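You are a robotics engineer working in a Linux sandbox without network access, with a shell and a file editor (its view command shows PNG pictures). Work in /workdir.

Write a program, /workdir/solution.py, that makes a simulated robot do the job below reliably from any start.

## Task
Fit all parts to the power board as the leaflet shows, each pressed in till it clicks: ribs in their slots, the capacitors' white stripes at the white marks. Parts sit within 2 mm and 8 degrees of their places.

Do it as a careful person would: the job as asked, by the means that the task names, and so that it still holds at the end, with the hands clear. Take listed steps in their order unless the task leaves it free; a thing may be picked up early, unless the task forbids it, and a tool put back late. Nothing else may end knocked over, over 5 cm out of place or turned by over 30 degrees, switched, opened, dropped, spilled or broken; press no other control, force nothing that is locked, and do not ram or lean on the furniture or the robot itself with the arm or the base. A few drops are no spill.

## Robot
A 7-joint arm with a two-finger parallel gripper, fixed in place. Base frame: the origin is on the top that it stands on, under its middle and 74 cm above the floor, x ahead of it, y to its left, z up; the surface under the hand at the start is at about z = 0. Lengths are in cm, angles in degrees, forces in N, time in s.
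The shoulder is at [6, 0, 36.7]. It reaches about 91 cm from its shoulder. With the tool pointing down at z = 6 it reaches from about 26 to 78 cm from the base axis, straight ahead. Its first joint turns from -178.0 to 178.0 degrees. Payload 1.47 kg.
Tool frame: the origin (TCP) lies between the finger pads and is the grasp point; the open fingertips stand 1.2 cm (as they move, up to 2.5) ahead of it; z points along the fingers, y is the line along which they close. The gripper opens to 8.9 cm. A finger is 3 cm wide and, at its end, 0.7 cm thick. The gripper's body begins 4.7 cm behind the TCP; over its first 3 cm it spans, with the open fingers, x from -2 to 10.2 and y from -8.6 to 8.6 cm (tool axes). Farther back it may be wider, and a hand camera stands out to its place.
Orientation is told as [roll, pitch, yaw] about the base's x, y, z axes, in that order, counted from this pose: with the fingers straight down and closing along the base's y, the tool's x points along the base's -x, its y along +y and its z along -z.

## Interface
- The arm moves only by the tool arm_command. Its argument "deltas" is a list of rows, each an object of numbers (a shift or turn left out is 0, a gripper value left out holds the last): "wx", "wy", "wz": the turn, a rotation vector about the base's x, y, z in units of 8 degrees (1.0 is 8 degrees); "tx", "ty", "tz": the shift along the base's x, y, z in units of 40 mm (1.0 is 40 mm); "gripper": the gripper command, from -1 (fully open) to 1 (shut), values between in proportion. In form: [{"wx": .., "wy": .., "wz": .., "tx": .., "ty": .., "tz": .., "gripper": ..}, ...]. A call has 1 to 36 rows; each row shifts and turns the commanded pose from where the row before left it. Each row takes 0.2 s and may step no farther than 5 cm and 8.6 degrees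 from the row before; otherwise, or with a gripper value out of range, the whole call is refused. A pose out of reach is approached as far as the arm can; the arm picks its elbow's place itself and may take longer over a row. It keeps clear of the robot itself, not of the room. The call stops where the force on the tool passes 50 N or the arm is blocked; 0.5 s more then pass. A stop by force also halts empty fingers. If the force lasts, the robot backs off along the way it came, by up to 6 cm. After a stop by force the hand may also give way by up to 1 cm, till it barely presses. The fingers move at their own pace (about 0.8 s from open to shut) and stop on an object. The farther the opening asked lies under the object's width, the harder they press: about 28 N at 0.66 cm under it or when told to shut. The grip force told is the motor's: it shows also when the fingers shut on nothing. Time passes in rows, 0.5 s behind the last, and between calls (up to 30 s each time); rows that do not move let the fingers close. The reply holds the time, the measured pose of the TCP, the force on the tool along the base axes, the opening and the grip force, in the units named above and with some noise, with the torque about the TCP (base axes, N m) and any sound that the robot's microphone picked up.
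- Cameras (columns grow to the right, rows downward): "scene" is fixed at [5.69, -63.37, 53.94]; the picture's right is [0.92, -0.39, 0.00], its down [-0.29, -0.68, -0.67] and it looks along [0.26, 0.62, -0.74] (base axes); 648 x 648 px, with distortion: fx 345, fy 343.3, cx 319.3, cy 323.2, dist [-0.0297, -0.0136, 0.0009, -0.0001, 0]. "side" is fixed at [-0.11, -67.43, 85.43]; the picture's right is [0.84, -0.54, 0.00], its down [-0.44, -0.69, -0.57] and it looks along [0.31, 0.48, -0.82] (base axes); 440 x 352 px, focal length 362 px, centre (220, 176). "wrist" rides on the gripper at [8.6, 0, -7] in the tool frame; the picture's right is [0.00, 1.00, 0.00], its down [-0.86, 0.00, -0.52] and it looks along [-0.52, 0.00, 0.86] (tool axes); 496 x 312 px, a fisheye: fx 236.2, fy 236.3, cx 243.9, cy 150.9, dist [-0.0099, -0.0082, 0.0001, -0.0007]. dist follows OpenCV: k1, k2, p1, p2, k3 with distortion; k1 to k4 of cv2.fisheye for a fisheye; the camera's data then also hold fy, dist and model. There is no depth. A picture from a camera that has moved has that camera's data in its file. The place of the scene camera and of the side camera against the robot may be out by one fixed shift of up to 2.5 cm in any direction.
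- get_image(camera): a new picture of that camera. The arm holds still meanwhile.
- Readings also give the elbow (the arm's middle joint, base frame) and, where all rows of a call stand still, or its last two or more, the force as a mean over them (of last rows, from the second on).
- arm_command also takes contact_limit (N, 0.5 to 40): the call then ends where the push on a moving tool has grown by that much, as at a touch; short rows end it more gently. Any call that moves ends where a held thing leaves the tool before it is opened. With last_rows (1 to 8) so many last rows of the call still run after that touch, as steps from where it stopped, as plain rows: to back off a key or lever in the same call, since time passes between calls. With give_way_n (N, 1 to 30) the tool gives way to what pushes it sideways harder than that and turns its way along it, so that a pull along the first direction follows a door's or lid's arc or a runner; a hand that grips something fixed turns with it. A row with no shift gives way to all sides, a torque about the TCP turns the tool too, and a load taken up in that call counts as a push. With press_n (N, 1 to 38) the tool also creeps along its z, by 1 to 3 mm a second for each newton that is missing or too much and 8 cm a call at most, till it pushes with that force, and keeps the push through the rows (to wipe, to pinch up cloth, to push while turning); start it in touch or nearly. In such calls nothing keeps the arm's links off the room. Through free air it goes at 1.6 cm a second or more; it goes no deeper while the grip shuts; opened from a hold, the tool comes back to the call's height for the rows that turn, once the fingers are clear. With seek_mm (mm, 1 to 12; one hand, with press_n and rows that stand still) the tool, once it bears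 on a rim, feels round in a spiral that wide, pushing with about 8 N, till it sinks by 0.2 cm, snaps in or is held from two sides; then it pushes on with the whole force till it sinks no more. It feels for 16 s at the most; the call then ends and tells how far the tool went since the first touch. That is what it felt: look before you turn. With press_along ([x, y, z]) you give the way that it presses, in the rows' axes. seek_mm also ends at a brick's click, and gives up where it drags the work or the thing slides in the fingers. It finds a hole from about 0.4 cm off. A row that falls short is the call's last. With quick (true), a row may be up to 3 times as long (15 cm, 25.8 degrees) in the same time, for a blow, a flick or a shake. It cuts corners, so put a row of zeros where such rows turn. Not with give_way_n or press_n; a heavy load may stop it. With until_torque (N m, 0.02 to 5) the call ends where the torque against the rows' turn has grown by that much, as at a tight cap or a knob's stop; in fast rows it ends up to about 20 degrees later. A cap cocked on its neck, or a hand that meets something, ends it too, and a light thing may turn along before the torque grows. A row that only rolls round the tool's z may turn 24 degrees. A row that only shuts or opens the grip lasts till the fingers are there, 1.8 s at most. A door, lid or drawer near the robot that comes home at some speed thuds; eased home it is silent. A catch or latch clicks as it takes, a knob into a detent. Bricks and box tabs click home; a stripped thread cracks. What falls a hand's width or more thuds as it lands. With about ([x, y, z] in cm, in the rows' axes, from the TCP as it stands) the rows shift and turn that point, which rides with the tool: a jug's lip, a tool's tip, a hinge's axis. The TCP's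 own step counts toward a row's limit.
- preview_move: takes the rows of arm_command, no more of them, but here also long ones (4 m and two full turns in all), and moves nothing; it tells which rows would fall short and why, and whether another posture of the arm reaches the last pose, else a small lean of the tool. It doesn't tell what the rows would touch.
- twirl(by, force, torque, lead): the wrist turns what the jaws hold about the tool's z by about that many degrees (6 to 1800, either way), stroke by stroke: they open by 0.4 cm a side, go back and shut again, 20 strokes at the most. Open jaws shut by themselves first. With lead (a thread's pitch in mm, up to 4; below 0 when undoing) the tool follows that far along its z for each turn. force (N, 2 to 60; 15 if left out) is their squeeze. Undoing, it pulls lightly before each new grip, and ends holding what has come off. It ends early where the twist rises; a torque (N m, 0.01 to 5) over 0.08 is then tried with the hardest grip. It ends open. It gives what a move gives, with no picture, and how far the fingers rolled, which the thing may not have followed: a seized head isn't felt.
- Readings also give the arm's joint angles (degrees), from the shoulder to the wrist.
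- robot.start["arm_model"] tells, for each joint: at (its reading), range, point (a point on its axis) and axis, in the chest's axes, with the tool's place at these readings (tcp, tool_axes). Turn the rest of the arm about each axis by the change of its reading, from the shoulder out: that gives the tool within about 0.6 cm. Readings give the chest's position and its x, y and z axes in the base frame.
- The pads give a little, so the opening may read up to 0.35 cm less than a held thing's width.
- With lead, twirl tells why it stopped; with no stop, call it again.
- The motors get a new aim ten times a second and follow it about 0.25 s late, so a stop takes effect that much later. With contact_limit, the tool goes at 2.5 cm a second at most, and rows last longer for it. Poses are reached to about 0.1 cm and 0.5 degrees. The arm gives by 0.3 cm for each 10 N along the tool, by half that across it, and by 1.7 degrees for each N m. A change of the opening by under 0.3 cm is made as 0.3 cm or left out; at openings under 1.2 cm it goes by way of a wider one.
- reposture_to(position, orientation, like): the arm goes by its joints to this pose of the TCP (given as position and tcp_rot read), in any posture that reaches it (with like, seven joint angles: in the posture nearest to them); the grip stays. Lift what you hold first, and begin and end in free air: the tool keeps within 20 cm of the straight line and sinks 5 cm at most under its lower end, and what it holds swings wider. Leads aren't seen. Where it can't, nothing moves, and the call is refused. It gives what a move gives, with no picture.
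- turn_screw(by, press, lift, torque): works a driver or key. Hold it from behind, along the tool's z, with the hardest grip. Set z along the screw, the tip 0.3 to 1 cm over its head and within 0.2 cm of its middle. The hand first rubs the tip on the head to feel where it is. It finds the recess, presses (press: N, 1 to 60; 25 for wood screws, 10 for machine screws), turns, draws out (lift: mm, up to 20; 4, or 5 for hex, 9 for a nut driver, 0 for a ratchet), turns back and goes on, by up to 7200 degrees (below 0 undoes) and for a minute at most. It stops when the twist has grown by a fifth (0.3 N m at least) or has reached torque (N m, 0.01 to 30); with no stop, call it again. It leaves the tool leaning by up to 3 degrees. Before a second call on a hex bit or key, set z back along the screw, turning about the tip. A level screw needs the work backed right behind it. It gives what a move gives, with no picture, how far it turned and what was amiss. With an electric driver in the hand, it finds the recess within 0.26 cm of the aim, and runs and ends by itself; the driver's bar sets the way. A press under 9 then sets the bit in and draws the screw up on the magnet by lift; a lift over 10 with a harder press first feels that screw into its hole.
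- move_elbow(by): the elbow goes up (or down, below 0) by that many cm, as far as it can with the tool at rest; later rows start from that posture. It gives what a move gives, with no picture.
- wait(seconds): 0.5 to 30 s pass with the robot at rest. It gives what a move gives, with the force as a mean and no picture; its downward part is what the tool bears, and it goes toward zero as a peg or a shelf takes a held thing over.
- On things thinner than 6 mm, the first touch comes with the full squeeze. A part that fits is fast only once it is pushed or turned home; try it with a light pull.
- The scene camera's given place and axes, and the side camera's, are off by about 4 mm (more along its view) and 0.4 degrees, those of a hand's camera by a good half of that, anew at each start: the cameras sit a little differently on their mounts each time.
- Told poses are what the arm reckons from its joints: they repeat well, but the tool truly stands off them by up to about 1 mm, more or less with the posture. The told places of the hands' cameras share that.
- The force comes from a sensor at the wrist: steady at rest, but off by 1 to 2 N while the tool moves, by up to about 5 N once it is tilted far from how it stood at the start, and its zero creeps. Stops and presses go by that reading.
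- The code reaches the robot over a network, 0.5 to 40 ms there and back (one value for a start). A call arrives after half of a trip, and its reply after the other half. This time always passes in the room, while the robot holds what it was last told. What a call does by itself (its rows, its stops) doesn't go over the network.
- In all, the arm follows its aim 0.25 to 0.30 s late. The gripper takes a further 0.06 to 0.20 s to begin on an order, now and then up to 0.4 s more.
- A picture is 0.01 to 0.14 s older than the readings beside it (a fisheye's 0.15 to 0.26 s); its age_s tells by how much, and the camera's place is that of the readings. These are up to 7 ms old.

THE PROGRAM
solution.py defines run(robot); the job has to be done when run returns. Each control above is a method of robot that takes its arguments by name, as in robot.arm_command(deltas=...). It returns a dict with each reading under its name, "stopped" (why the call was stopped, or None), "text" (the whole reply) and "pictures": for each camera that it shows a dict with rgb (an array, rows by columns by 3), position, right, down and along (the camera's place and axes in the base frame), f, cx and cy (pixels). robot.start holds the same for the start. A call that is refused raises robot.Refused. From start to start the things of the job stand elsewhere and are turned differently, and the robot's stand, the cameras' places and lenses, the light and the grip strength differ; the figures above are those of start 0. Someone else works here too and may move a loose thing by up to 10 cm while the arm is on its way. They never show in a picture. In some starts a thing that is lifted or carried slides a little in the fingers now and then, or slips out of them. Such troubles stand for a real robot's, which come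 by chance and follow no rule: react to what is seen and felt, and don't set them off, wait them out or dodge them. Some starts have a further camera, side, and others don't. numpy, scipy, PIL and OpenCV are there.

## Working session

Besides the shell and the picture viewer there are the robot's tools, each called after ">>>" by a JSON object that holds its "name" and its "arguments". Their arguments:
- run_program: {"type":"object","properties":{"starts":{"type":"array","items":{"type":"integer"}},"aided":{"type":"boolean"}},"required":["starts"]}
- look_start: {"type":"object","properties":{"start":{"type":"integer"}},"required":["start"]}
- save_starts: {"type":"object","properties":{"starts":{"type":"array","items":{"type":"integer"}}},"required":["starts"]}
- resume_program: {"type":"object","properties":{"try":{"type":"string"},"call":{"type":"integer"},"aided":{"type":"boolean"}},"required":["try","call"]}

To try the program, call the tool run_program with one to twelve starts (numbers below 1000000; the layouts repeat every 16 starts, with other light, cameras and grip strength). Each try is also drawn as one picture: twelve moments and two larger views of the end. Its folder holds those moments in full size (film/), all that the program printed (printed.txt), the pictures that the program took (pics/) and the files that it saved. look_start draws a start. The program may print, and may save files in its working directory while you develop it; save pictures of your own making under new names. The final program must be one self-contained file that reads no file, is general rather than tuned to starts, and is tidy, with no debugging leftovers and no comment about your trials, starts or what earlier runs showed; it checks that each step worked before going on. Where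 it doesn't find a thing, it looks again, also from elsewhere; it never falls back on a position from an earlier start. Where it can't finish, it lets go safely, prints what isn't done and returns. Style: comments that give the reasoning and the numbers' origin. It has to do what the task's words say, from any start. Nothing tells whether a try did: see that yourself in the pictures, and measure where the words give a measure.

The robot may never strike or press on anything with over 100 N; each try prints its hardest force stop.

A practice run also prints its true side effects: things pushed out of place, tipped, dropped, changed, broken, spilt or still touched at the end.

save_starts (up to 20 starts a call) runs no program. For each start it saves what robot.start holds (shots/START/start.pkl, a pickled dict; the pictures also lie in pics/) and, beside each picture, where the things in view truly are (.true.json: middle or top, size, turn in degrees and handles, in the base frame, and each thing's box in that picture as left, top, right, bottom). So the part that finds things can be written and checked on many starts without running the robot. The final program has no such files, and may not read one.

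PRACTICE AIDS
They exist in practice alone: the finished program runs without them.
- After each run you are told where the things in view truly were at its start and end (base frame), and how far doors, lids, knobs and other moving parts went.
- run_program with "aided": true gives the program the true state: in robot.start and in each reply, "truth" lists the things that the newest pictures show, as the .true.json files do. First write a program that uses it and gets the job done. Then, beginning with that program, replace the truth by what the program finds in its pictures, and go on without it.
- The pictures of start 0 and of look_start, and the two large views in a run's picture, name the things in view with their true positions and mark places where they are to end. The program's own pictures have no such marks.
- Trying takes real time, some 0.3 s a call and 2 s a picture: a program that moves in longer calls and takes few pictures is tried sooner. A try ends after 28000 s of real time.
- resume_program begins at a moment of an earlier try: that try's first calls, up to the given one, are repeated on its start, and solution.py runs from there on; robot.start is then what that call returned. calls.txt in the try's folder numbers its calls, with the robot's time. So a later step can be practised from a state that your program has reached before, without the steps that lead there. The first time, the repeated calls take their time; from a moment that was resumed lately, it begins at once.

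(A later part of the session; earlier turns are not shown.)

```bash
cd /workdir/dev; cat src/70_job.py src/50_bench.py
```

```text
# ------------------------------------------------------------------------------ job

REACH = 84      # no grasp is further than this from the base's axis


class Job:
    def __init__(self, robot):
        self.arm = Arm(robot)
        self.bench = Bench(self.arm, Eye(self.arm))
        self.planner, self.hand = Planner(self.bench), Hand(self.bench)

    def examine(self, place):
        try:
            self.bench.examine(place)
        except Trouble as trouble:
            print("No close look:", trouble)

    def lead(self, kind):
        """The likeliest blob for a kind of part that hasn't been examined, or None."""
        bench, centre = self.bench, self.bench.places[BOARD][:3, 3]
        blobs = [blob for blob in bench.blobs if blob.hue == kind.hue and across(blob.place, 0 * Z) < REACH
                 and all(across(blob.place, place) > 3 for place in bench.examined)]
        return max(blobs, default=None,
                   key=lambda b: b.strength - across(b.place, centre) / 100 - max(b.place[2] - 3.5, 0) / 10)

    def choose(self, socket):
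        """The best move towards filling a socket. It looks on while what it knows is awkward."""
        bench, kind, vain = self.bench, socket.kind, 0
        for _ in range(24):
            parts = [part for part in bench.loose() if part.kind is kind]
            moves = list(filter(None, (self.planner.next_move(part, socket) for part in parts)))
            move, blob = min(moves, key=lambda m: m.cost + 2 * (not m.part.sure), default=None), self.lead(kind)
            missing = sum(s.kind is kind for s in BOARD.sockets) - sum(part.kind is kind for part in bench.parts)
            if missing > 0 and blob and vain < 4 and (move is None or move.cost > 11 and blob.real):
                self.examine(blob.place)
                vain += sum(part.kind is kind for part in bench.loose()) <= len(parts)
            elif move and move.part.studied:
                return move
            elif move:
                move.part.studied = True
                self.examine(move.part.T[:3, 3])
            elif parts:
                return self.make_room(parts, socket)
            else:
                bench.search()
                vain = 0
        raise Trouble("it's nowhere to be seen")

    def make_room(self, parts, socket):
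        """A move that takes a neighbour out of the way of one of these parts."""
        bench = self.bench
        for part in parts:
            place = part.T[:3, 3]
            move = self.planner.next_move(part, socket, [b for b in bench.blobs if across(b.place, place) < 6])
            if move:
                return move
            for other in sorted(bench.loose(), key=lambda other: across(other.T[:3, 3], place))[1:]:
                if across(other.T[:3, 3], place) < 9 and self.planner.next_move(part, socket, [other]):
                    move = self.planner.lay_aside(other, bench.room(without=[other]))
                    if move:
                        return move
        self.examine(parts[0].T[:3, 3])
        raise Trouble("the fingers can't get at it")

    def fill(self, socket):
        """Move after move till the socket holds its part."""
        hand = self.hand
        for _ in range(12):
            move = None
            try:
                move = self.choose(socket)
                hand.take(move)
                if move.goal.final:
                    hand.insert(move.goal)
                    return move.part
                hand.set_down(move.goal)
            except Trouble as trouble:
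                print(f"{socket.kind.name}: {trouble}")
                if move:
                    self.recover(move)
        return None

    def recover(self, move):
        """Empty the hand safely and look at what has become of the part."""
        arm, bench, hand, part = self.arm, self.bench, self.hand, move.part
        touched = not part.studied
        if touched:
            self.planner.failed.append((hand.origin.T if hand.part else part.T) @ move.G)
        if hand.holds():
            arm.glide(shifted(arm.tool, 2 * Z), pace=0.5, contact_limit=10, rest=1)
            for goal in itertools.islice(self.planner.parkings(part, hand.hold, hand.origin), 3):
                try:
                    hand.set_down(goal)
                except Trouble as trouble:
                    print("Can't put it there:", trouble)
                if not hand.holds():
                    break
            else:
                arm.glide(shifted(arm.tool, -arm.tool[2, 3] * Z), pace=0.5, contact_limit=3)
        if hand.part:
            part.T = arm.tool @ hand.hold
            part.T[2, 3] = bench.room().height(part.T[:3, 3]) + part.kind.half.min()
        hand.let_go()
        part.sure, part.studied = part.sure and not touched, False
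        self.examine(part.T[:3, 3])

    def align_stripe(self, part):
        """Check a seated capacitor's stripe against the mark, and turn it if it's over 3.5 degrees off."""
        bench, seat = self.bench, part.T
        for _ in range(4):
            try:
                part.T = bench.read_stripe(part)
                if apart(part.T, seat)[1] < 3.5:
                    return
                move = self.planner.seat(part, part.socket, bench.room(without=[part]))
                if move:
                    self.hand.twist(move)
            except Trouble as trouble:
                print("capacitor:", trouble)
                self.hand.let_go()

    def run(self):
        self.bench.survey()
        for socket in BOARD.sockets:
            part = self.fill(socket)
            if part is None:
                print("Not done:", socket.kind.name)
                break
            if part.kind is CAPACITOR:
                self.align_stripe(part)
        self.arm.glide(shifted(self.arm.aim, 10 * Z))


# ---------------------------------------------------------------------------- bench

# The robot's own stand, its foot and the pole on the stand (from the scene camera).
STAND = [box((-15, 13), (-14, 20), (0, 10), BLACK), tube(6, 0, (0, 30), 7.5, WHITE), tube(-12, 17, (0, 90), 6, BLACK)]
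# Places to look over, in the board's frame: along it, and further round where that isn't enough.
ALONG = [(-30, 3, 0), (-11, -7, 0), (11, -7, 0), (30, 3, 0)]
ROUND = [(38, 14, 0), (25, -22, 0), (0, -25, 0), (-30, -22, 0), (-38, 16, 0)]


class Goal:
    """Where a part is to go: on the table or into a fixture's socket. final: to be pressed home."""

    def __init__(self, T, cost=0.0, fixture=None, socket=None, final=False):
        self.T, self.cost, self.fixture, self.socket, self.final = T, cost, fixture, socket, final


class Bench:
    """What is known of the table and the things on it."""

    def __init__(self, arm, eye):
        self.arm, self.eye = arm, eye
        self.places, self.leaflets, self.wall = {}, [], []
        self.parts, self.blobs, self.examined = [], [], []
        self.table = self.bare = None       # masks over PLAN

    def solids(self, without=None):
        """What may hide a thing in a picture."""
        fixtures = [moved(fixture.solids, T) for fixture, T in self.places.items() if fixture is not without]
        parts = [moved(part.kind.solids, part.T) for part in self.parts if part is not without]
        return sum(fixtures + parts, STAND[:1] + self.leaflets)

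    def room(self, without=()):
        """What the hand must keep clear of. Till the leaflets are found they may be anywhere."""
        if not self.wall:
            return Room(STAND + [tube(6, 0, (0, 27), 95, WHITE)])
        fixtures = [moved(fixture.hull, T) for fixture, T in self.places.items()]
        parts = [moved(part.kind.solids, part.T) for part in self.parts if part not in without]
        blobs = [blob.solid for blob in self.blobs if blob.real and blob not in without]
        return Room(sum(fixtures + parts, STAND + self.leaflets + self.wall + blobs))

    def loose(self):
        return [part for part in self.parts if not part.socket]

    def nest_at(self, place, kinds):
        """The nest or socket at a place, for one of these kinds, or None."""
        nests = (Goal(T @ socket.seat, 0, fixture, socket) for fixture, T in self.places.items()
                 for socket in fixture.sockets if socket.kind in kinds)
        return next((nest for nest in nests if across(nest.T[:3, 3], place) < 1.3), None)

    def find_board(self):
        """Swing round the robot, nearest first, till a picture shows the board."""
        shoulder, room = self.arm.chain.shoulder, self.room()
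        here = heading(self.arm.tool[:3, 3] - shoulder)
        for radius in (38, 52):
            for azimuth in sorted(range(-105, 106, 35), key=lambda a: abs(a - here)):
                place = shoulder * [1, 1, 0] + turn(Z, azimuth) @ X * radius
                view = self.eye.overlook(place, room, furthest=48)
                view.gain = TABLE[1] / np.percentile(view.rgb[..., 1], 70)
                board, _, agreement = find_fixture(BOARD, [view], across(PLAN, place) < 28)
                if agreement > 0.38:        # the board gives 0.5 and more, other things under 0.3
                    self.eye.gain = table_gain([view], board)
                    return board
        raise Trouble("the board isn't to be seen")

    def overlook(self, board, places):
        places, room = carry(board, places), self.room()
        if across(places[0], self.arm.tool[:3, 3]) > across(places[-1], self.arm.tool[:3, 3]):
            places = places[::-1]
        return [self.eye.overlook(place, room) for place in places]

    def survey(self):
        """Find the board, the leaflets, the blocks and where parts seem to be. The camera's
        mount is measured now, while the board is bare and so just like its model."""
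        board = self.find_board()
        views = self.overlook(board, ALONG)
        self.eye.gain = table_gain(views, board)
        for view in views:
            view.gain = self.eye.gain
        nearest = sorted(views, key=lambda view: apart(view.T, board)[0])[:2]
        self.places[BOARD] = board = levelled(fit_fixture(BOARD, nearest, board)[0].T)
        leaflets = [T for T, contrast in find_leaflets(views, board) if contrast > 0.2]
        self.leaflets = [solid for T in leaflets for solid in moved(LEAFLET, T)]
        # The leaflets stand with their backs to a wall.
        back = max([carry(inverse(board), T[:3, 3])[1] for T in leaflets] + [12]) + 19.5
        self.wall = moved([box(110, (back, back + 8), (0, 90), WHITE)], board)
        blocks = self.take_stock(views)
        close, room = [], self.room()
        for x in (-5, 5, 5, -5):
            close.append(self.eye.look_at(carry(board, (x, 0, 3)), room, close, distances=(22, 27)))
        self.places[BOARD] = self.eye.calibrate(close, board, self.solids(without=BOARD))
        for view in views + close:
            view.T = view.told @ self.eye.mount
        self.blobs = self.sightings(views + close, board[:3, 3], 55)
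        for block in blocks:
            self.examine_block(block)

    def search(self):
        """Look over the whole table again, for something that isn't where it was or is missing."""
        for block in self.take_stock(self.overlook(self.places[BOARD], ALONG + ROUND)):
            self.examine_block(block)

    def take_stock(self, views):
        """Find the table, blobs and blocks in views from above; gives the blocks in new places."""
        board, fresh = self.places[BOARD], []
        x, y, _ = np.moveaxis(carry(inverse(board), PLAN), -1, 0)
        beside = (np.abs(x) < 45) & (y > -28) & (y < 18) & ((np.abs(x) > 18) | (y < -13))
        for block in (RING_BLOCK, CARD_BLOCK):
            T, likeness, agreement = find_fixture(block, views, beside, self.solids(without=block))
            if likeness + agreement > 0.65 and (block not in self.places or apart(T, self.places[block])[0] > 1.5):
                self.places[block] = T
                fresh.insert(0, block)
            if block in self.places:
                beside &= across(PLAN, self.places[block][:3, 3]) > 12
        self.map_table(views)
        self.blobs, self.examined = self.sightings(views, board[:3, 3], 55), []
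        return fresh

    def map_table(self, views):
        """Bare table has the table's hue, in light or shade; the table is the hull of that."""
        plan, seen = plan_view(views, 0)
        ratio = np.log((blur(plan, 1) + 1) / TABLE)
        self.bare = ~grow(~(seen & (np.ptp(ratio, axis=-1) < 0.12) & (np.abs(ratio.mean(-1) + 0.2) < 0.6)), 2)
        regions, _ = ndimage.label(self.bare)
        sizes = np.bincount(regions.ravel()) * PLAN_CELL ** 2
        self.bare &= sizes[regions] > 150
        self.table = np.zeros(self.bare.shape, np.uint8)
        if self.bare.any():
            cv2.fillConvexPoly(self.table, cv2.convexHull(cv2.findNonZero(np.uint8(self.bare))), 1)

    def sightings(self, views, centre, radius):
        def unreadable(hue):
            return self.leaflets + (moved(BOARD.frame, self.places[BOARD]) if hue == "black" else [])

        return [blob for blob in sightings(views, self.solids(), unreadable, centre, radius)
                if across(blob.place, centre) < radius - 1
                and self.table[tuple(np.clip((blob.place[:2] + PLAN_SPAN) / PLAN_CELL, 0, len(PLAN) - 1).astype(int))]]

    def examine_block(self, block):
        views, room, centre = [], self.room(), carry(self.places[block], 2 * Z)
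        for _ in range(3):
            views.append(self.eye.look_at(centre, room, views, distances=(21, 26, 31)))
        self.places[block] = levelled(fit_fixture(block, views, self.places[block], self.solids(without=block))[0].T)
        self.digest(views, centre, 14)
        self.places[block] = levelled(fit_fixture(block, views, self.places[block], self.solids(without=block))[0].T)
        for part in self.loose():
            if block is CARD_BLOCK and across(part.T[:3, 3], centre) < 9 and part.sure and lean(part.T[:3, 2]) < 1:
                part.studied = True

    def examine(self, place):
        """Look at a place from three sides, and from more while a part there is in doubt."""
        self.examined.append(place)
        views, room, ends = [], self.room(), ()
        for count in range(1, 7):
            views.append(self.eye.look_at(place, room, views, sides=ends, within=44))
            if count >= 3:
                self.digest(views[-4:], place, 9)
                there = [part for part in self.loose() if across(part.T[:3, 3], place) < 2.5]
                unknown = [blob for blob in self.blobs if blob.real and across(blob.place, place) < 2.5]
                if all(part.sure for part in there) and (there or not unknown or count > 3):
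                    break
                # Which way round a part lies shows best at its ends.
                ends = [sign * part.T[:3, 2] for part in there if lean(part.T[:3, 2]) > 45 for sign in (-1, 1)]
        for part in there:
            part.studied = True
            if part.kind is CAPACITOR and lean(part.T[:3, 2]) < 20:
                part.T = self.read_stripe(part)

    def read_stripe(self, part):
        """An upright capacitor's pose, with its turn taken from a picture that faces the stripe."""
        facing, views = part.T[:3, :3] @ unit(Z - Y), []
        spinning = belief([0.3, 0.3, 0.3, 0.05, 0.05, 30], part.T[:3, :3])
        starts = [part.T @ pose(yaw=yaw) for yaw in (0, -25, 25)]
        for _ in range(3):
            views.append(self.eye.look_at(part.T[:3, 3], self.room(), views, sides=[facing], within=18))
            matches = watching(views[-1:], CAPACITOR, part.T, self.solids(without=part), 0.05, 0.5)
            fit = min((align(matches, T, CLOSING_IN[1:], (T, spinning)) for T in starts), key=lambda fit: fit.left)
            if fit.share < FITS:
                return pose(part.T[:3, 3], fit.T[:3, :3])
        raise Trouble("the capacitor's stripe can't be made out")

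    def digest(self, views, centre, radius):
        """Bring what is known round a place up to date with close views of it."""
        for part in self.loose():
            if across(part.T[:3, 3], centre) < radius - 1:
                fit = self.refit(part, views, 0.5) if part.sure else None
                if fit is None or fit.share > FITS and fit.shown > 4 or apart(fit.T, part.T)[0] > 0.7:
                    self.parts.remove(part)
                elif fit.share < FITS:
                    part.T = fit.T
        tried = []
        for _ in range(3):
            blobs, found = self.sightings(views, centre, radius), []
            for blob in blobs:
                blob.real = blob.strength > (0.36 if blob.hue == "black" else 0.15)     # seen close, parts give more
                if blob.real and all(across(blob.place, place) > 2 for place in tried):
                    part = self.make_out(blob, views)
                    tried.append(blob.place if part is None else part.T[:3, 3])
                    if part is not None:
                        self.parts.append(part)
                        found.append(part)
            for part in found:      # each fits better once its neighbours are known
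                part.T = self.refit(part, views, 0.3).T
            if not found:
                break
        self.blobs = blobs + [blob for blob in self.blobs if across(blob.place, centre) > radius - 1
                              and all(across(blob.place, part.T[:3, 3]) > 2 for part in self.loose())]

    def make_out(self, blob, views):
        """The part that a blob is, or None. A nest there says what to try first."""
        kinds, others = [kind for kind in KINDS if kind.hue == blob.hue], self.solids()
        views = [view for view in views if view.inside(view.project(blob.place), 25)]
        if len(views) < 2:
            return None
        nest = self.nest_at(blob.place, kinds)
        readings = [recognise(views, [nest.socket.kind], [(nest.socket.kind, nest.T)], others)] if nest else []
        for way in (Outline, Match):
            if not any(share < FITS for _, share in readings):
                readings.append(recognise(views, kinds, rough_guesses(views, kinds, blob.place, others, way), others))
        part, share = min(readings, key=lambda reading: reading[1])
        apart_from_all = all(apart(part.T, other.T)[0] > 1.2 for other in self.parts)
        return part if share < FITS + 0.07 and apart_from_all else None

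    def refit(self, part, views, doubt):
        """Fit a part that is within about doubt cm of its pose; level, if it rests flat."""
        matches = watching(views, part.kind, part.T, self.solids(without=part), 0.06, doubt + 0.2)
        prior = belief(doubt * np.array([1, 1, 1, 15, 15, 15]))
        if not matches:
            return Fit(part.T, 0 * prior, np.zeros(6))
        fit = align(matches, part.T, (1, 1, 0.5, 0, 0, 0), (part.T, prior))
        nest = self.nest_at(fit.T[:3, 3], [part.kind])
        level = steadied(part.kind, fit.T, nest.socket.floor[2, 3] if nest else 0)
        return fit if level is None else align(matches, level, (0, 0, 0), (level, FLAT + belief([1, 1, 1, 9, 9, 9])))

    def spots(self, room, count=3):
        """Places on the bare table, with room round them, that the arm reaches with ease."""
        free = self.bare & (room.height(PLAN) == 0)
        space = ndimage.distance_transform_edt(free) * PLAN_CELL
        costs = np.abs(across(PLAN, self.arm.chain.shoulder) - 46) / 10 + np.maximum(8 - space, 0) / 2
        costs += across(PLAN, self.places[BOARD][:3, 3]) / 40 + 100 * (space < 3.5)
        costs += np.maximum(carry(inverse(self.places[BOARD]), PLAN)[..., 1], 0) / 10     # towards the leaflets
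        spots = []
        while len(spots) < count and costs.min() < 100:
            spots.append((PLAN.reshape(-1, 3)[costs.argmin()], costs.min()))
            costs[across(PLAN, spots[-1][0]) < 10] = 100
        return spots
```

```bash
cd /workdir/dev; cat src/20_vision.py src/35_eye.py
```

```text
# --------------------------------------------------------------------------- vision

def blur(image, sigma):
    return cv2.GaussianBlur(image, (0, 0), sigma)


def slopes_of(image):
    return [cv2.Sobel(image, -1, *order, ksize=1, scale=0.5) for order in ((1, 0), (0, 1))]


def grow(mask, pixels):
    size = 2 * int(round(pixels)) + 1
    return cv2.dilate(mask.astype(np.uint8), cv2.getStructuringElement(cv2.MORPH_ELLIPSE, (size, size))) > 0


def fill(image, known, sigma):
    """The image carried on smoothly from its known pixels into the others."""
    known = known.astype(np.float32)
    total, weight = 1e-9 * TABLE.astype(np.float32), 1e-9
    for scale, share in ((1, 1), (3, 1e-2), (8, 1e-4)):
        total = total + share * blur(image * known[..., None], sigma * scale)
        weight = weight + share * blur(known, sigma * scale)[..., None]
    return total / weight


def hue_mask(image, hue):
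    """The pixels that show a part's colour. The limits lie midway between its ratios of red
    and blue to green and those of the table (0.9, 1.12)."""
    r, g, b = np.moveaxis(image + 8, -1, 0)
    r, b = r / g, b / g
    if hue == "blue":
        return (b > 1.45) & (r < 1.0)
    if hue == "green":
        return (r < 0.7) & (b < 0.8)
    if hue == "copper":
        return (r > 1.2) & (b < 0.9)
    if hue == "yellow":
        return (r > 0.9) & (r <= 1.2) & (b < 0.7)
    if hue == "red":
        return (r > 1.35) & (b >= 0.9)
    return (r > 0.87) & (r < 1.15) & (b > 0.9) & (b < 1.25) & (g < np.where(b < 1.08 * r, 110, 62))


class View:
    """A picture with its camera. mount corrects the told place of the hand's camera."""

    def __init__(self, picture, mount=np.eye(4), gain=1.0):
        axes = np.array([picture["right"], picture["down"], picture["along"]], float).T
        self.told = pose(picture["position"], Rotation.from_matrix(axes).as_matrix())
        self.T = self.told @ mount
        self.rgb = picture["rgb"]
        self.gain = gain
        self.focal = np.array([picture["f"], picture.get("fy", picture["f"])])
        self.centre = np.array([picture["cx"], picture["cy"]])
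        self.fisheye = picture.get("model") == "fisheye"
        self.k = np.array(picture.get("dist", np.zeros(5)), float)
        self.hand = []      # the hand's solids, in the base frame

    @property
    def image(self):
        return self.rgb * np.float32(self.gain)

    def stretch(self, square):
        """The lens's radial distortion (its tangential terms stay under half a pixel)."""
        terms = self.k[:4] if self.fisheye else self.k[[0, 1, 4]]
        return np.polyval(np.r_[terms[::-1], 1], square)

    def project(self, points):
        p = (np.asarray(points) - self.T[:3, 3]) @ self.T[:3, :3]
        side = np.maximum(np.hypot(p[..., 0], p[..., 1]), 1e-9)
        angle = np.arctan2(side, p[..., 2])
        radius = np.minimum(angle, 1.5) if self.fisheye else np.tan(np.minimum(angle, 1.0))
        return p[..., :2] * (radius * self.stretch(radius ** 2) / side)[..., None] * self.focal + self.centre

    def rays(self, u, v):
        """Unit rays through pixels, in the base frame."""
        x, y = (u - self.centre[0]) / self.focal[0], (v - self.centre[1]) / self.focal[1]
        seen = radius = np.maximum(np.hypot(x, y), 1e-9)
        for _ in range(3):
            radius = seen / self.stretch(radius ** 2)
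        angle = radius if self.fisheye else np.arctan(radius)
        side = np.sin(angle) / seen
        return np.stack([x * side, y * side, np.cos(angle)], -1) @ self.T[:3, :3].T

    def inside(self, uv, border=2):
        """Whether pixels lie in the picture; the fisheye's goes black 1 radian off its axis."""
        height, width = self.rgb.shape[:2]
        ok = np.all((uv >= border) & (uv <= np.array([width, height]) - 1 - border), -1)
        off_axis = np.linalg.norm((uv - self.centre) / self.focal, axis=-1)
        return ok & (off_axis < (0.97 if self.fisheye else 1.3))

    def open_sight(self):
        """The pixels that show the room, well clear of the hand."""
        whole = Patch(self)
        return whole.valid & ~grow(np.isfinite(whole.depth_of(self.hand)), 8)

    def sample(self, image, points, outside=np.nan):
        """An image's values where points appear in it."""
        uv = self.project(points)
        u, v = np.moveaxis(np.clip(uv + 0.5, 0, np.subtract(image.shape[::-1], 1)).astype(int), -1, 0)
        return np.where(self.inside(uv), image[v, u], outside)


class Patch:
    """A window of a view round some points, in cells of `step` pixels with `fine` rays a side."""

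    def __init__(self, view, points=None, margin=0, step=1, fine=1):
        self.view, self.step, self.fine = view, step, fine
        size = np.array(view.rgb.shape[1::-1])
        uv = np.array([0 * size, size]) if points is None else view.project(points.reshape(-1, 3))
        self.low = np.clip(uv.min(0) - margin, 0, size - 4 * step).astype(int)
        cells = np.maximum((np.minimum(uv.max(0) + margin, size) - self.low) // step, 4).astype(int)
        (u0, v0), (u1, v1) = self.low, self.low + cells * step
        self.size = tuple(cells)
        self.image = self.shrink(view.rgb[v0:v1, u0:u1] * np.float32(view.gain))
        self.origin = view.T[:3, 3]
        grid = self.grid(1)
        self.valid = view.inside(np.stack(grid, -1))
        self.centre_rays = view.rays(*grid)
        rays = view.rays(*self.grid(fine)) if fine > 1 else self.centre_rays
        self.rays = np.ascontiguousarray(np.moveaxis(rays, -1, 0), np.float32)

    def grid(self, fine):
        return np.meshgrid(*[low - 0.5 + (np.arange(n * fine) + 0.5) * self.step / fine
                             for low, n in zip(self.low, self.size)])

    def shrink(self, image):
        return cv2.resize(image, self.size, interpolation=cv2.INTER_AREA)

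    def render(self, model, T):
        """The depth of the model along each ray, and the number of the face met (-1: none)."""
        back = inverse(T)
        origin = carry(back, self.origin)
        rays = np.tensordot(back[:3, :3].astype(np.float32), self.rays, 1)
        uv = (self.view.project(carry(T, model.corners)) - self.low + 0.5) * self.fine / self.step
        low, high = uv.min(1), uv.max(1)
        bulge = 1 + 0.1 * (high - low).max(1, keepdims=True)    # the lens bends long edges
        windows = np.maximum(np.hstack([low - bulge, high + bulge]), 0).astype(int)
        depth = np.full(rays.shape[1:], np.inf, np.float32)
        faces = np.full(rays.shape[1:], -1)
        for n, (solid, (u0, v0, u1, v1)) in enumerate(zip(model.solids, windows)):
            so_far = depth[v0:v1, u0:u1]
            if so_far.size:
                t, face = solid.hit(origin, rays[:, v0:v1, u0:u1])
                nearer = t < so_far
                np.copyto(so_far, t, where=nearer)
                np.copyto(faces[v0:v1, u0:u1], model.faces[n][face], where=nearer)
        if model is CAPACITOR:
            side = faces == 0
            upward = T[2, :2] @ (origin[:2, None] + rays[:2, side] * depth[side]) / model.half[0]
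            faces[side] = len(model.colours) - 1 - np.clip(upward * BANDS, 0, BANDS - 1).astype(int)
        return depth, faces

    def nearest(self, depth):
        """The least depth in each cell."""
        if self.fine == 1:
            return depth
        return cv2.erode(depth, np.ones((self.fine, self.fine), np.uint8), anchor=(0, 0))[::self.fine, ::self.fine]

    def depth_of(self, solids):
        if not solids:
            return np.full(self.valid.shape, np.inf, np.float32)
        return self.nearest(self.render(Model(solids), np.eye(4))[0])


class Match(Patch):
    """A patch made ready for laying a model over it near the pose T.

    others: solids that may hide it. slack: how far (cm) it may be from T.
    """

    def __init__(self, view, model, T, others=(), step=1, fine=1, slack=0.3):
        self.range = np.linalg.norm(T[:3, 3] - view.T[:3, 3])
        self.cell = step * self.range / view.focal[0]       # cm to a cell, at the thing
        super().__init__(view, carry(T, model.corners), step * (4 + slack / self.cell), step, fine)
        self.model = model
        hand = self.depth_of(view.hand)         # the fingers may also be behind what they hold
        self.front = cv2.erode(np.minimum(self.depth_of(list(others)), hand), np.ones((3, 3), np.uint8))
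        self.valid &= ~grow(hand < self.range - 4, 2 / step)
        # What lies behind the thing is guessed from round it, but never from its own colour.
        covered = np.isfinite(self.nearest(self.render(model, T)[0]))
        if isinstance(model, Kind):
            covered |= hue_mask(self.image, model.hue) & np.isinf(self.front)
        covered = grow(covered, max(1, 2 / step))
        self.behind = np.where(covered[..., None], fill(self.image, ~covered & self.valid, 1.5), self.image)
        # How many cells a ray's turn moves its picture, to the right and downward.
        r = self.centre_rays
        down, right = np.gradient(r, axis=0), np.gradient(r, axis=1)
        self.per_turn = [n / np.sum(n * d, -1, keepdims=True)
                         for n, d in ((np.cross(down, r), right), (np.cross(right, r), down))]

    def paint(self, faces):
        """The picture that the model would give, each face as bright as it is seen to be."""
        nominal = self.model.colours
        colours = np.vstack([0.75 * nominal, np.zeros((1, 3), np.float32)])
        on = faces >= 0
        which = faces[on]
        rows, columns = np.nonzero(on)
        rows, columns = rows // self.fine, columns // self.fine
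        seen = self.visible[rows, columns].astype(np.float32)
        count = np.bincount(which, seen, len(nominal))[:, None] + 0.5 * self.fine ** 2
        rest = self.behind * (1 - self.shrink(on.astype(np.float32)))[..., None]
        softness = 0.8 / self.step      # the lens's own blur is about 0.8 pixels
        for _ in range(2):
            left = (self.image - blur(self.shrink(colours[faces]) + rest, softness))[rows, columns]
            change = np.stack([np.bincount(which, left[:, c] * seen, len(nominal)) for c in range(3)], 1)
            wanted = colours[:-1] + change / count
            # Shade and sheen change a face's brightness and pale it, but leave its hue.
            lit = nominal * np.clip(np.sum(wanted * nominal, 1) / np.sum(nominal ** 2, 1), 0.25, 1.5)[:, None]
            play = 3 + 0.16 * lit.mean(1, keepdims=True)
            colours[:-1] = np.clip(wanted, lit - play, lit + 1.3 * play)
        return blur(self.shrink(colours[faces]) + rest, softness)

    def compare(self, T, soften=0.0, edges_only=False):
        """Gauss-Newton terms (H, g) for nudging T, and the areas of misfit that Fit tells of."""
        depth, faces = self.render(self.model, T)
        depth = self.nearest(depth)
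        reach = 2 * int(2.5 + 2 * soften) + 1
        depth = np.where(np.isfinite(depth), depth, cv2.erode(depth, np.ones((reach, reach), np.uint8)))
        self.visible = self.valid & (self.front > np.minimum(depth, 1e3) - 0.15) | self.valid & np.isinf(depth)
        painted = self.paint(faces)
        error = (self.image - painted) * self.visible[..., None]
        hidden = self.valid & ~self.visible
        bare = self.misfit(self.image - self.behind)
        left = np.where(hidden, bare, self.misfit(error))
        own = self.visible & np.isfinite(depth)         # the model's cells and a rim round them
        a, b = (np.array(slopes_of(blur(image, 0.6)))[:, own].ravel() for image in (painted, self.image))
        areas = np.array([left.sum(), left[own].sum(), bare[own].sum(), a @ b, a @ a, b @ b]) * self.cell ** 2
        if soften:
            error, painted = blur(error, soften), blur(painted, soften)
        if edges_only:
            error = error - blur(error, 3 + 2 * soften)
        slopes = slopes_of(painted)
        use = own & (np.sum(slopes[0] ** 2 + slopes[1] ** 2, -1) > 4)
        error, far = error[use], depth[use][:, None]
        arm = self.origin + self.centre_rays[use] * far - T[:3, 3]
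        flows = [np.hstack([d[use], np.cross(arm, d[use])]) / far for d in self.per_turn]
        weight = 1 - self.misfit(error)
        J = -sum(s[use][:, :, None] * f[:, None, :] for s, f in zip(slopes, flows)).reshape(-1, 6)
        # Neighbouring cells err alike, so each counts as if its noise were 60 levels.
        weighted = J.T * np.repeat(weight, error.shape[1]) / 60.0 ** 2
        return weighted @ J, weighted @ error.ravel(), areas

    def details(self, T, rim):
        """The fine detail of the model and of the picture, rim cm inside the model's outline."""
        self.compare(T)
        faces = self.render(self.model, T)[1]
        inner = self.visible & ~grow(self.shrink(np.float32(faces < 0)) > 0.5, rim / self.cell)
        shades = self.model.colours * np.resize(np.float32([0.6, 0.6, 1]), len(self.model.colours))[:, None]
        images = [np.log(image + 20) for image in (blur(self.shrink(shades[faces]), 0.8), self.image)]
        return np.array([(image - blur(image, 0.7 / self.cell))[inner].ravel() for image in images])

    @staticmethod
    def misfit(error):
        """0 to 1 for each cell: half at an error of 30 levels."""
        square = np.mean(error ** 2, -1)
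        return square / (square + 30.0 ** 2)


class Outline(Match):
    """A match by the part's colour and by black alone. Shade and sheen can't mislead it,
    so it finds its way from further off."""

    def __init__(self, view, model, T, others, *sizes):
        super().__init__(view, model, T, others, *sizes)
        (u0, v0), (u1, v1) = self.low, self.low + np.multiply(self.size, self.step)
        self.image = self.shrink(self.marks(blur(view.image[v0:v1, u0:u1], 0.6)))
        known = Model(list(others))
        faces = self.render(known, np.eye(4))[1]
        explained = self.shrink(self.marks(known.colours)[faces] * (faces >= 0)[..., None])
        self.behind = self.image * (cv2.dilate(explained, np.ones((3, 3), np.uint8)) > 0)

    def marks(self, image):
        own, black = hue_mask(image, self.model.hue), hue_mask(image, "black")
        return np.float32(np.stack([70 * own, 30 * black], -1))

    def paint(self, faces):
        on = np.float32(faces >= 0)
        marks = self.shrink(self.marks(self.model.colours)[faces] * on[..., None])
        return blur(marks + self.behind * (1 - self.shrink(on))[..., None], 0.5)


class Fit:
    """A pose with its information matrix. left: the area (square cm) that stays unexplained.
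    share: the misfit where the model lies, against that of the bare background there (shown).
    edges: how well the model's edges and the picture's agree, as a correlation."""

    def __init__(self, T, H, areas):
        self.T, self.H, self.left, self.shown = T, H, areas[0], areas[2]
        self.share = (areas[1] + 0.1) / (areas[2] + 0.1)
        self.edges = areas[3] / np.sqrt(areas[4] * areas[5] + 1)


def belief(sigmas, axes=np.eye(3)):
    """The information matrix of standard errors (3 in cm, 3 in degrees) along given axes."""
    both = np.kron(np.eye(2), axes)
    return both @ np.diag(1 / np.r_[sigmas[:3], np.radians(sigmas[3:])] ** 2) @ both.T


def align(matches, T, softens, prior=None, edges_only=False):
    """Nudge T till the model lies over the pictures; prior is (pose, information).

    Edges that don't match yet make the steps fall short, so steps that keep going the
    same way are lengthened.
    """
    boost, last = 1, None
    for soften in softens:
        terms = [m.compare(T, soften, edges_only) for m in matches]
        seen, g, areas = (sum(t) for t in zip(*terms))
        H = belief([1, 1, 1, 30, 30, 30])
        if prior is not None:
            H, g = H + prior[1], g + prior[1] @ offset(prior[0], T)
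        step = np.linalg.solve(H + seen, g)
        if last is not None:
            onward = (step @ seen @ last) / (last @ seen @ last + 1e-9)
            boost = min(2 * boost, 8) if onward > 0.6 else max(boost / 2, 1) if onward > 0 else 1
        last, step = step, np.linalg.solve(H + seen / boost, g)
        T = nudged(T, step / max(1, np.linalg.norm(step[:3]) / 0.8, np.linalg.norm(step[3:]) / 0.35))
    return Fit(T, seen, areas)


def looking(target, distance, yaw, slant, above=0.0):
    """The tool pose whose camera sees a point from a distance, along a line that runs towards
    yaw and is slant off the vertical, `above` degrees over the picture's middle."""
    sight = turn(Z, yaw) @ turn(Y, -slant) @ -Z
    R = turn(Z, yaw) @ turn(Y, 31 - slant - above) @ DOWN       # the camera leans in by 31 degrees
    return pose(np.asarray(target) - distance * sight - R @ CAMERA[:3, 3], R)


class Eye:
    """The hand's camera, with what has been found out about its colours and its mount."""

    def __init__(self, arm):
        self.arm, self.gain, self.mount = arm, 1.0, np.eye(4)

    def snap(self):
        view = View(self.arm.robot.get_image(camera="wrist")["pictures"]["wrist"], self.mount, self.gain)
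        width = self.arm.width
        view.hand = moved(finger_solids(width, width) + bulk_solids(width)[:5], self.arm.tool)
        return view

    def overlook(self, place, room, furthest=56):
        """A picture of a place from 43 cm up, where the hand passes over the leaflets."""
        foot = self.arm.chain.shoulder * [1, 1, 0]
        out = (place - foot) * [1, 1, 0]
        tools, costs = [], []
        for radius, twist in itertools.product(np.linspace(38, furthest, 4), range(-90, 91, 30)):
            camera = foot + radius * unit(out) + 43 * Z
            tool = looking(place, np.linalg.norm(place - camera), heading(-out) + twist, 0, 2)
            tilt = np.cross(-Z, unit(place - camera))
            tools.append(shifted(nudged(pose(), np.r_[0, 0, 0, tilt]) @ shifted(tool, -place), place))
            costs.append(abs(radius - np.linalg.norm(out)) / 12 + abs(twist) / 150)
        return self.look_from(np.array(tools), np.array(costs), room)

    def look_at(self, target, room, earlier=(), distances=(17, 22, 28), sides=(), within=0):
        """A close picture of a point, from as new a side as the room and the arm allow;
        if sides are given, from within so many degrees of one of these directions."""
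        options = np.array([(distance, yaw, slant, above) for distance in distances for yaw in range(0, 360, 20)
                            for slant, above in ((8, 8), (22, 8), (38, 8), (38, -8), (52, -8))])
        tools = np.array([looking(target, *option) for option in options])
        sights = (tools @ CAMERA)[:, :3, 3] - target
        costs = (options[:, 0] - distances[0]) / 6 + np.abs(options[:, 2] - 38) / 30 + (options[:, 3] < 0) / 3
        for view in earlier:
            costs += 6 * np.maximum(1 - between(sights, view.T[:3, 3] - target) / 65, 0)
        if len(sides):
            costs += np.maximum(np.min([between(sights, side) for side in sides], 0) - within, 0) / 3
        on_sight = target + sights[:, None] * np.linspace(0.25, 1, 10)[:, None]
        unhidden = np.all(on_sight[..., 2] > room.height(on_sight, 0.9), 1)
        return self.look_from(tools[unhidden], costs[unhidden], room)

    def look_from(self, tools, costs, room):
        """A picture from one of these poses: the cheapest, counting the arm's effort."""
        ranked = []
        for n in sorted(np.flatnonzero(room.takes_hand(tools, WIDEST, WIDEST, 1.3)), key=lambda n: costs[n]):
            if len(ranked) >= 12 and costs[n] > min(ranked)[0] - 0.3:
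                break
            effort = self.arm.chain.best(tools[n], room, self.arm.joints, step=8.0)[1]
            if np.isfinite(effort):
                ranked.append((costs[n] + effort / 2, n))
        self.arm.opening = WIDEST
        for _, n in sorted(ranked)[:6]:
            try:
                self.arm.travel(tools[n], room)
                return self.snap()
            except Trouble as trouble:
                print("No view from there:", trouble)
        raise Trouble("can't get a view")

    def calibrate(self, views, board, others):
        """Find the camera's mount: the one with which all views agree on the board's pose."""
        for _ in range(3):
            priors = belief([10, 10, 0.03, 0.1, 0.1, 100]), belief([0.3, 0.3, 0.3, 0.4, 0.4, 0.4])
            H = np.kron(np.diag([1, 0]), priors[0]) + np.kron(np.diag([0, 1]), priors[1])
            g = np.r_[priors[0] @ offset(levelled(board), board), priors[1] @ offset(np.eye(4), self.mount)]
            for view in views:
                view.T = view.told @ self.mount
                fit = align([Match(view, BOARD, board, others, slack=0.5)], board, np.linspace(1, 0, 7), edges_only=True)
                # The arm's own reckoning adds an error to each view.
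                weight = np.linalg.inv(np.linalg.inv(fit.H + np.eye(6)) + np.linalg.inv(RECKONING))
                # A camera that sits further one way sees the board further the other way.
                R, lever = view.T[:3, :3], np.cross(board[:3, 3] - view.T[:3, 3], np.eye(3))
                J = np.hstack([np.eye(6), -np.block([[R, lever @ R], [0 * R, R]])])
                H, g = H + J.T @ weight @ J, g + J.T @ weight @ offset(fit.T, board)
            step = np.linalg.solve(H, g)
            board, self.mount = nudged(board, step[:6]), nudged(self.mount, step[6:])
        return board


RECKONING = belief([0.04, 0.04, 0.04, 0.08, 0.08, 0.08])
```

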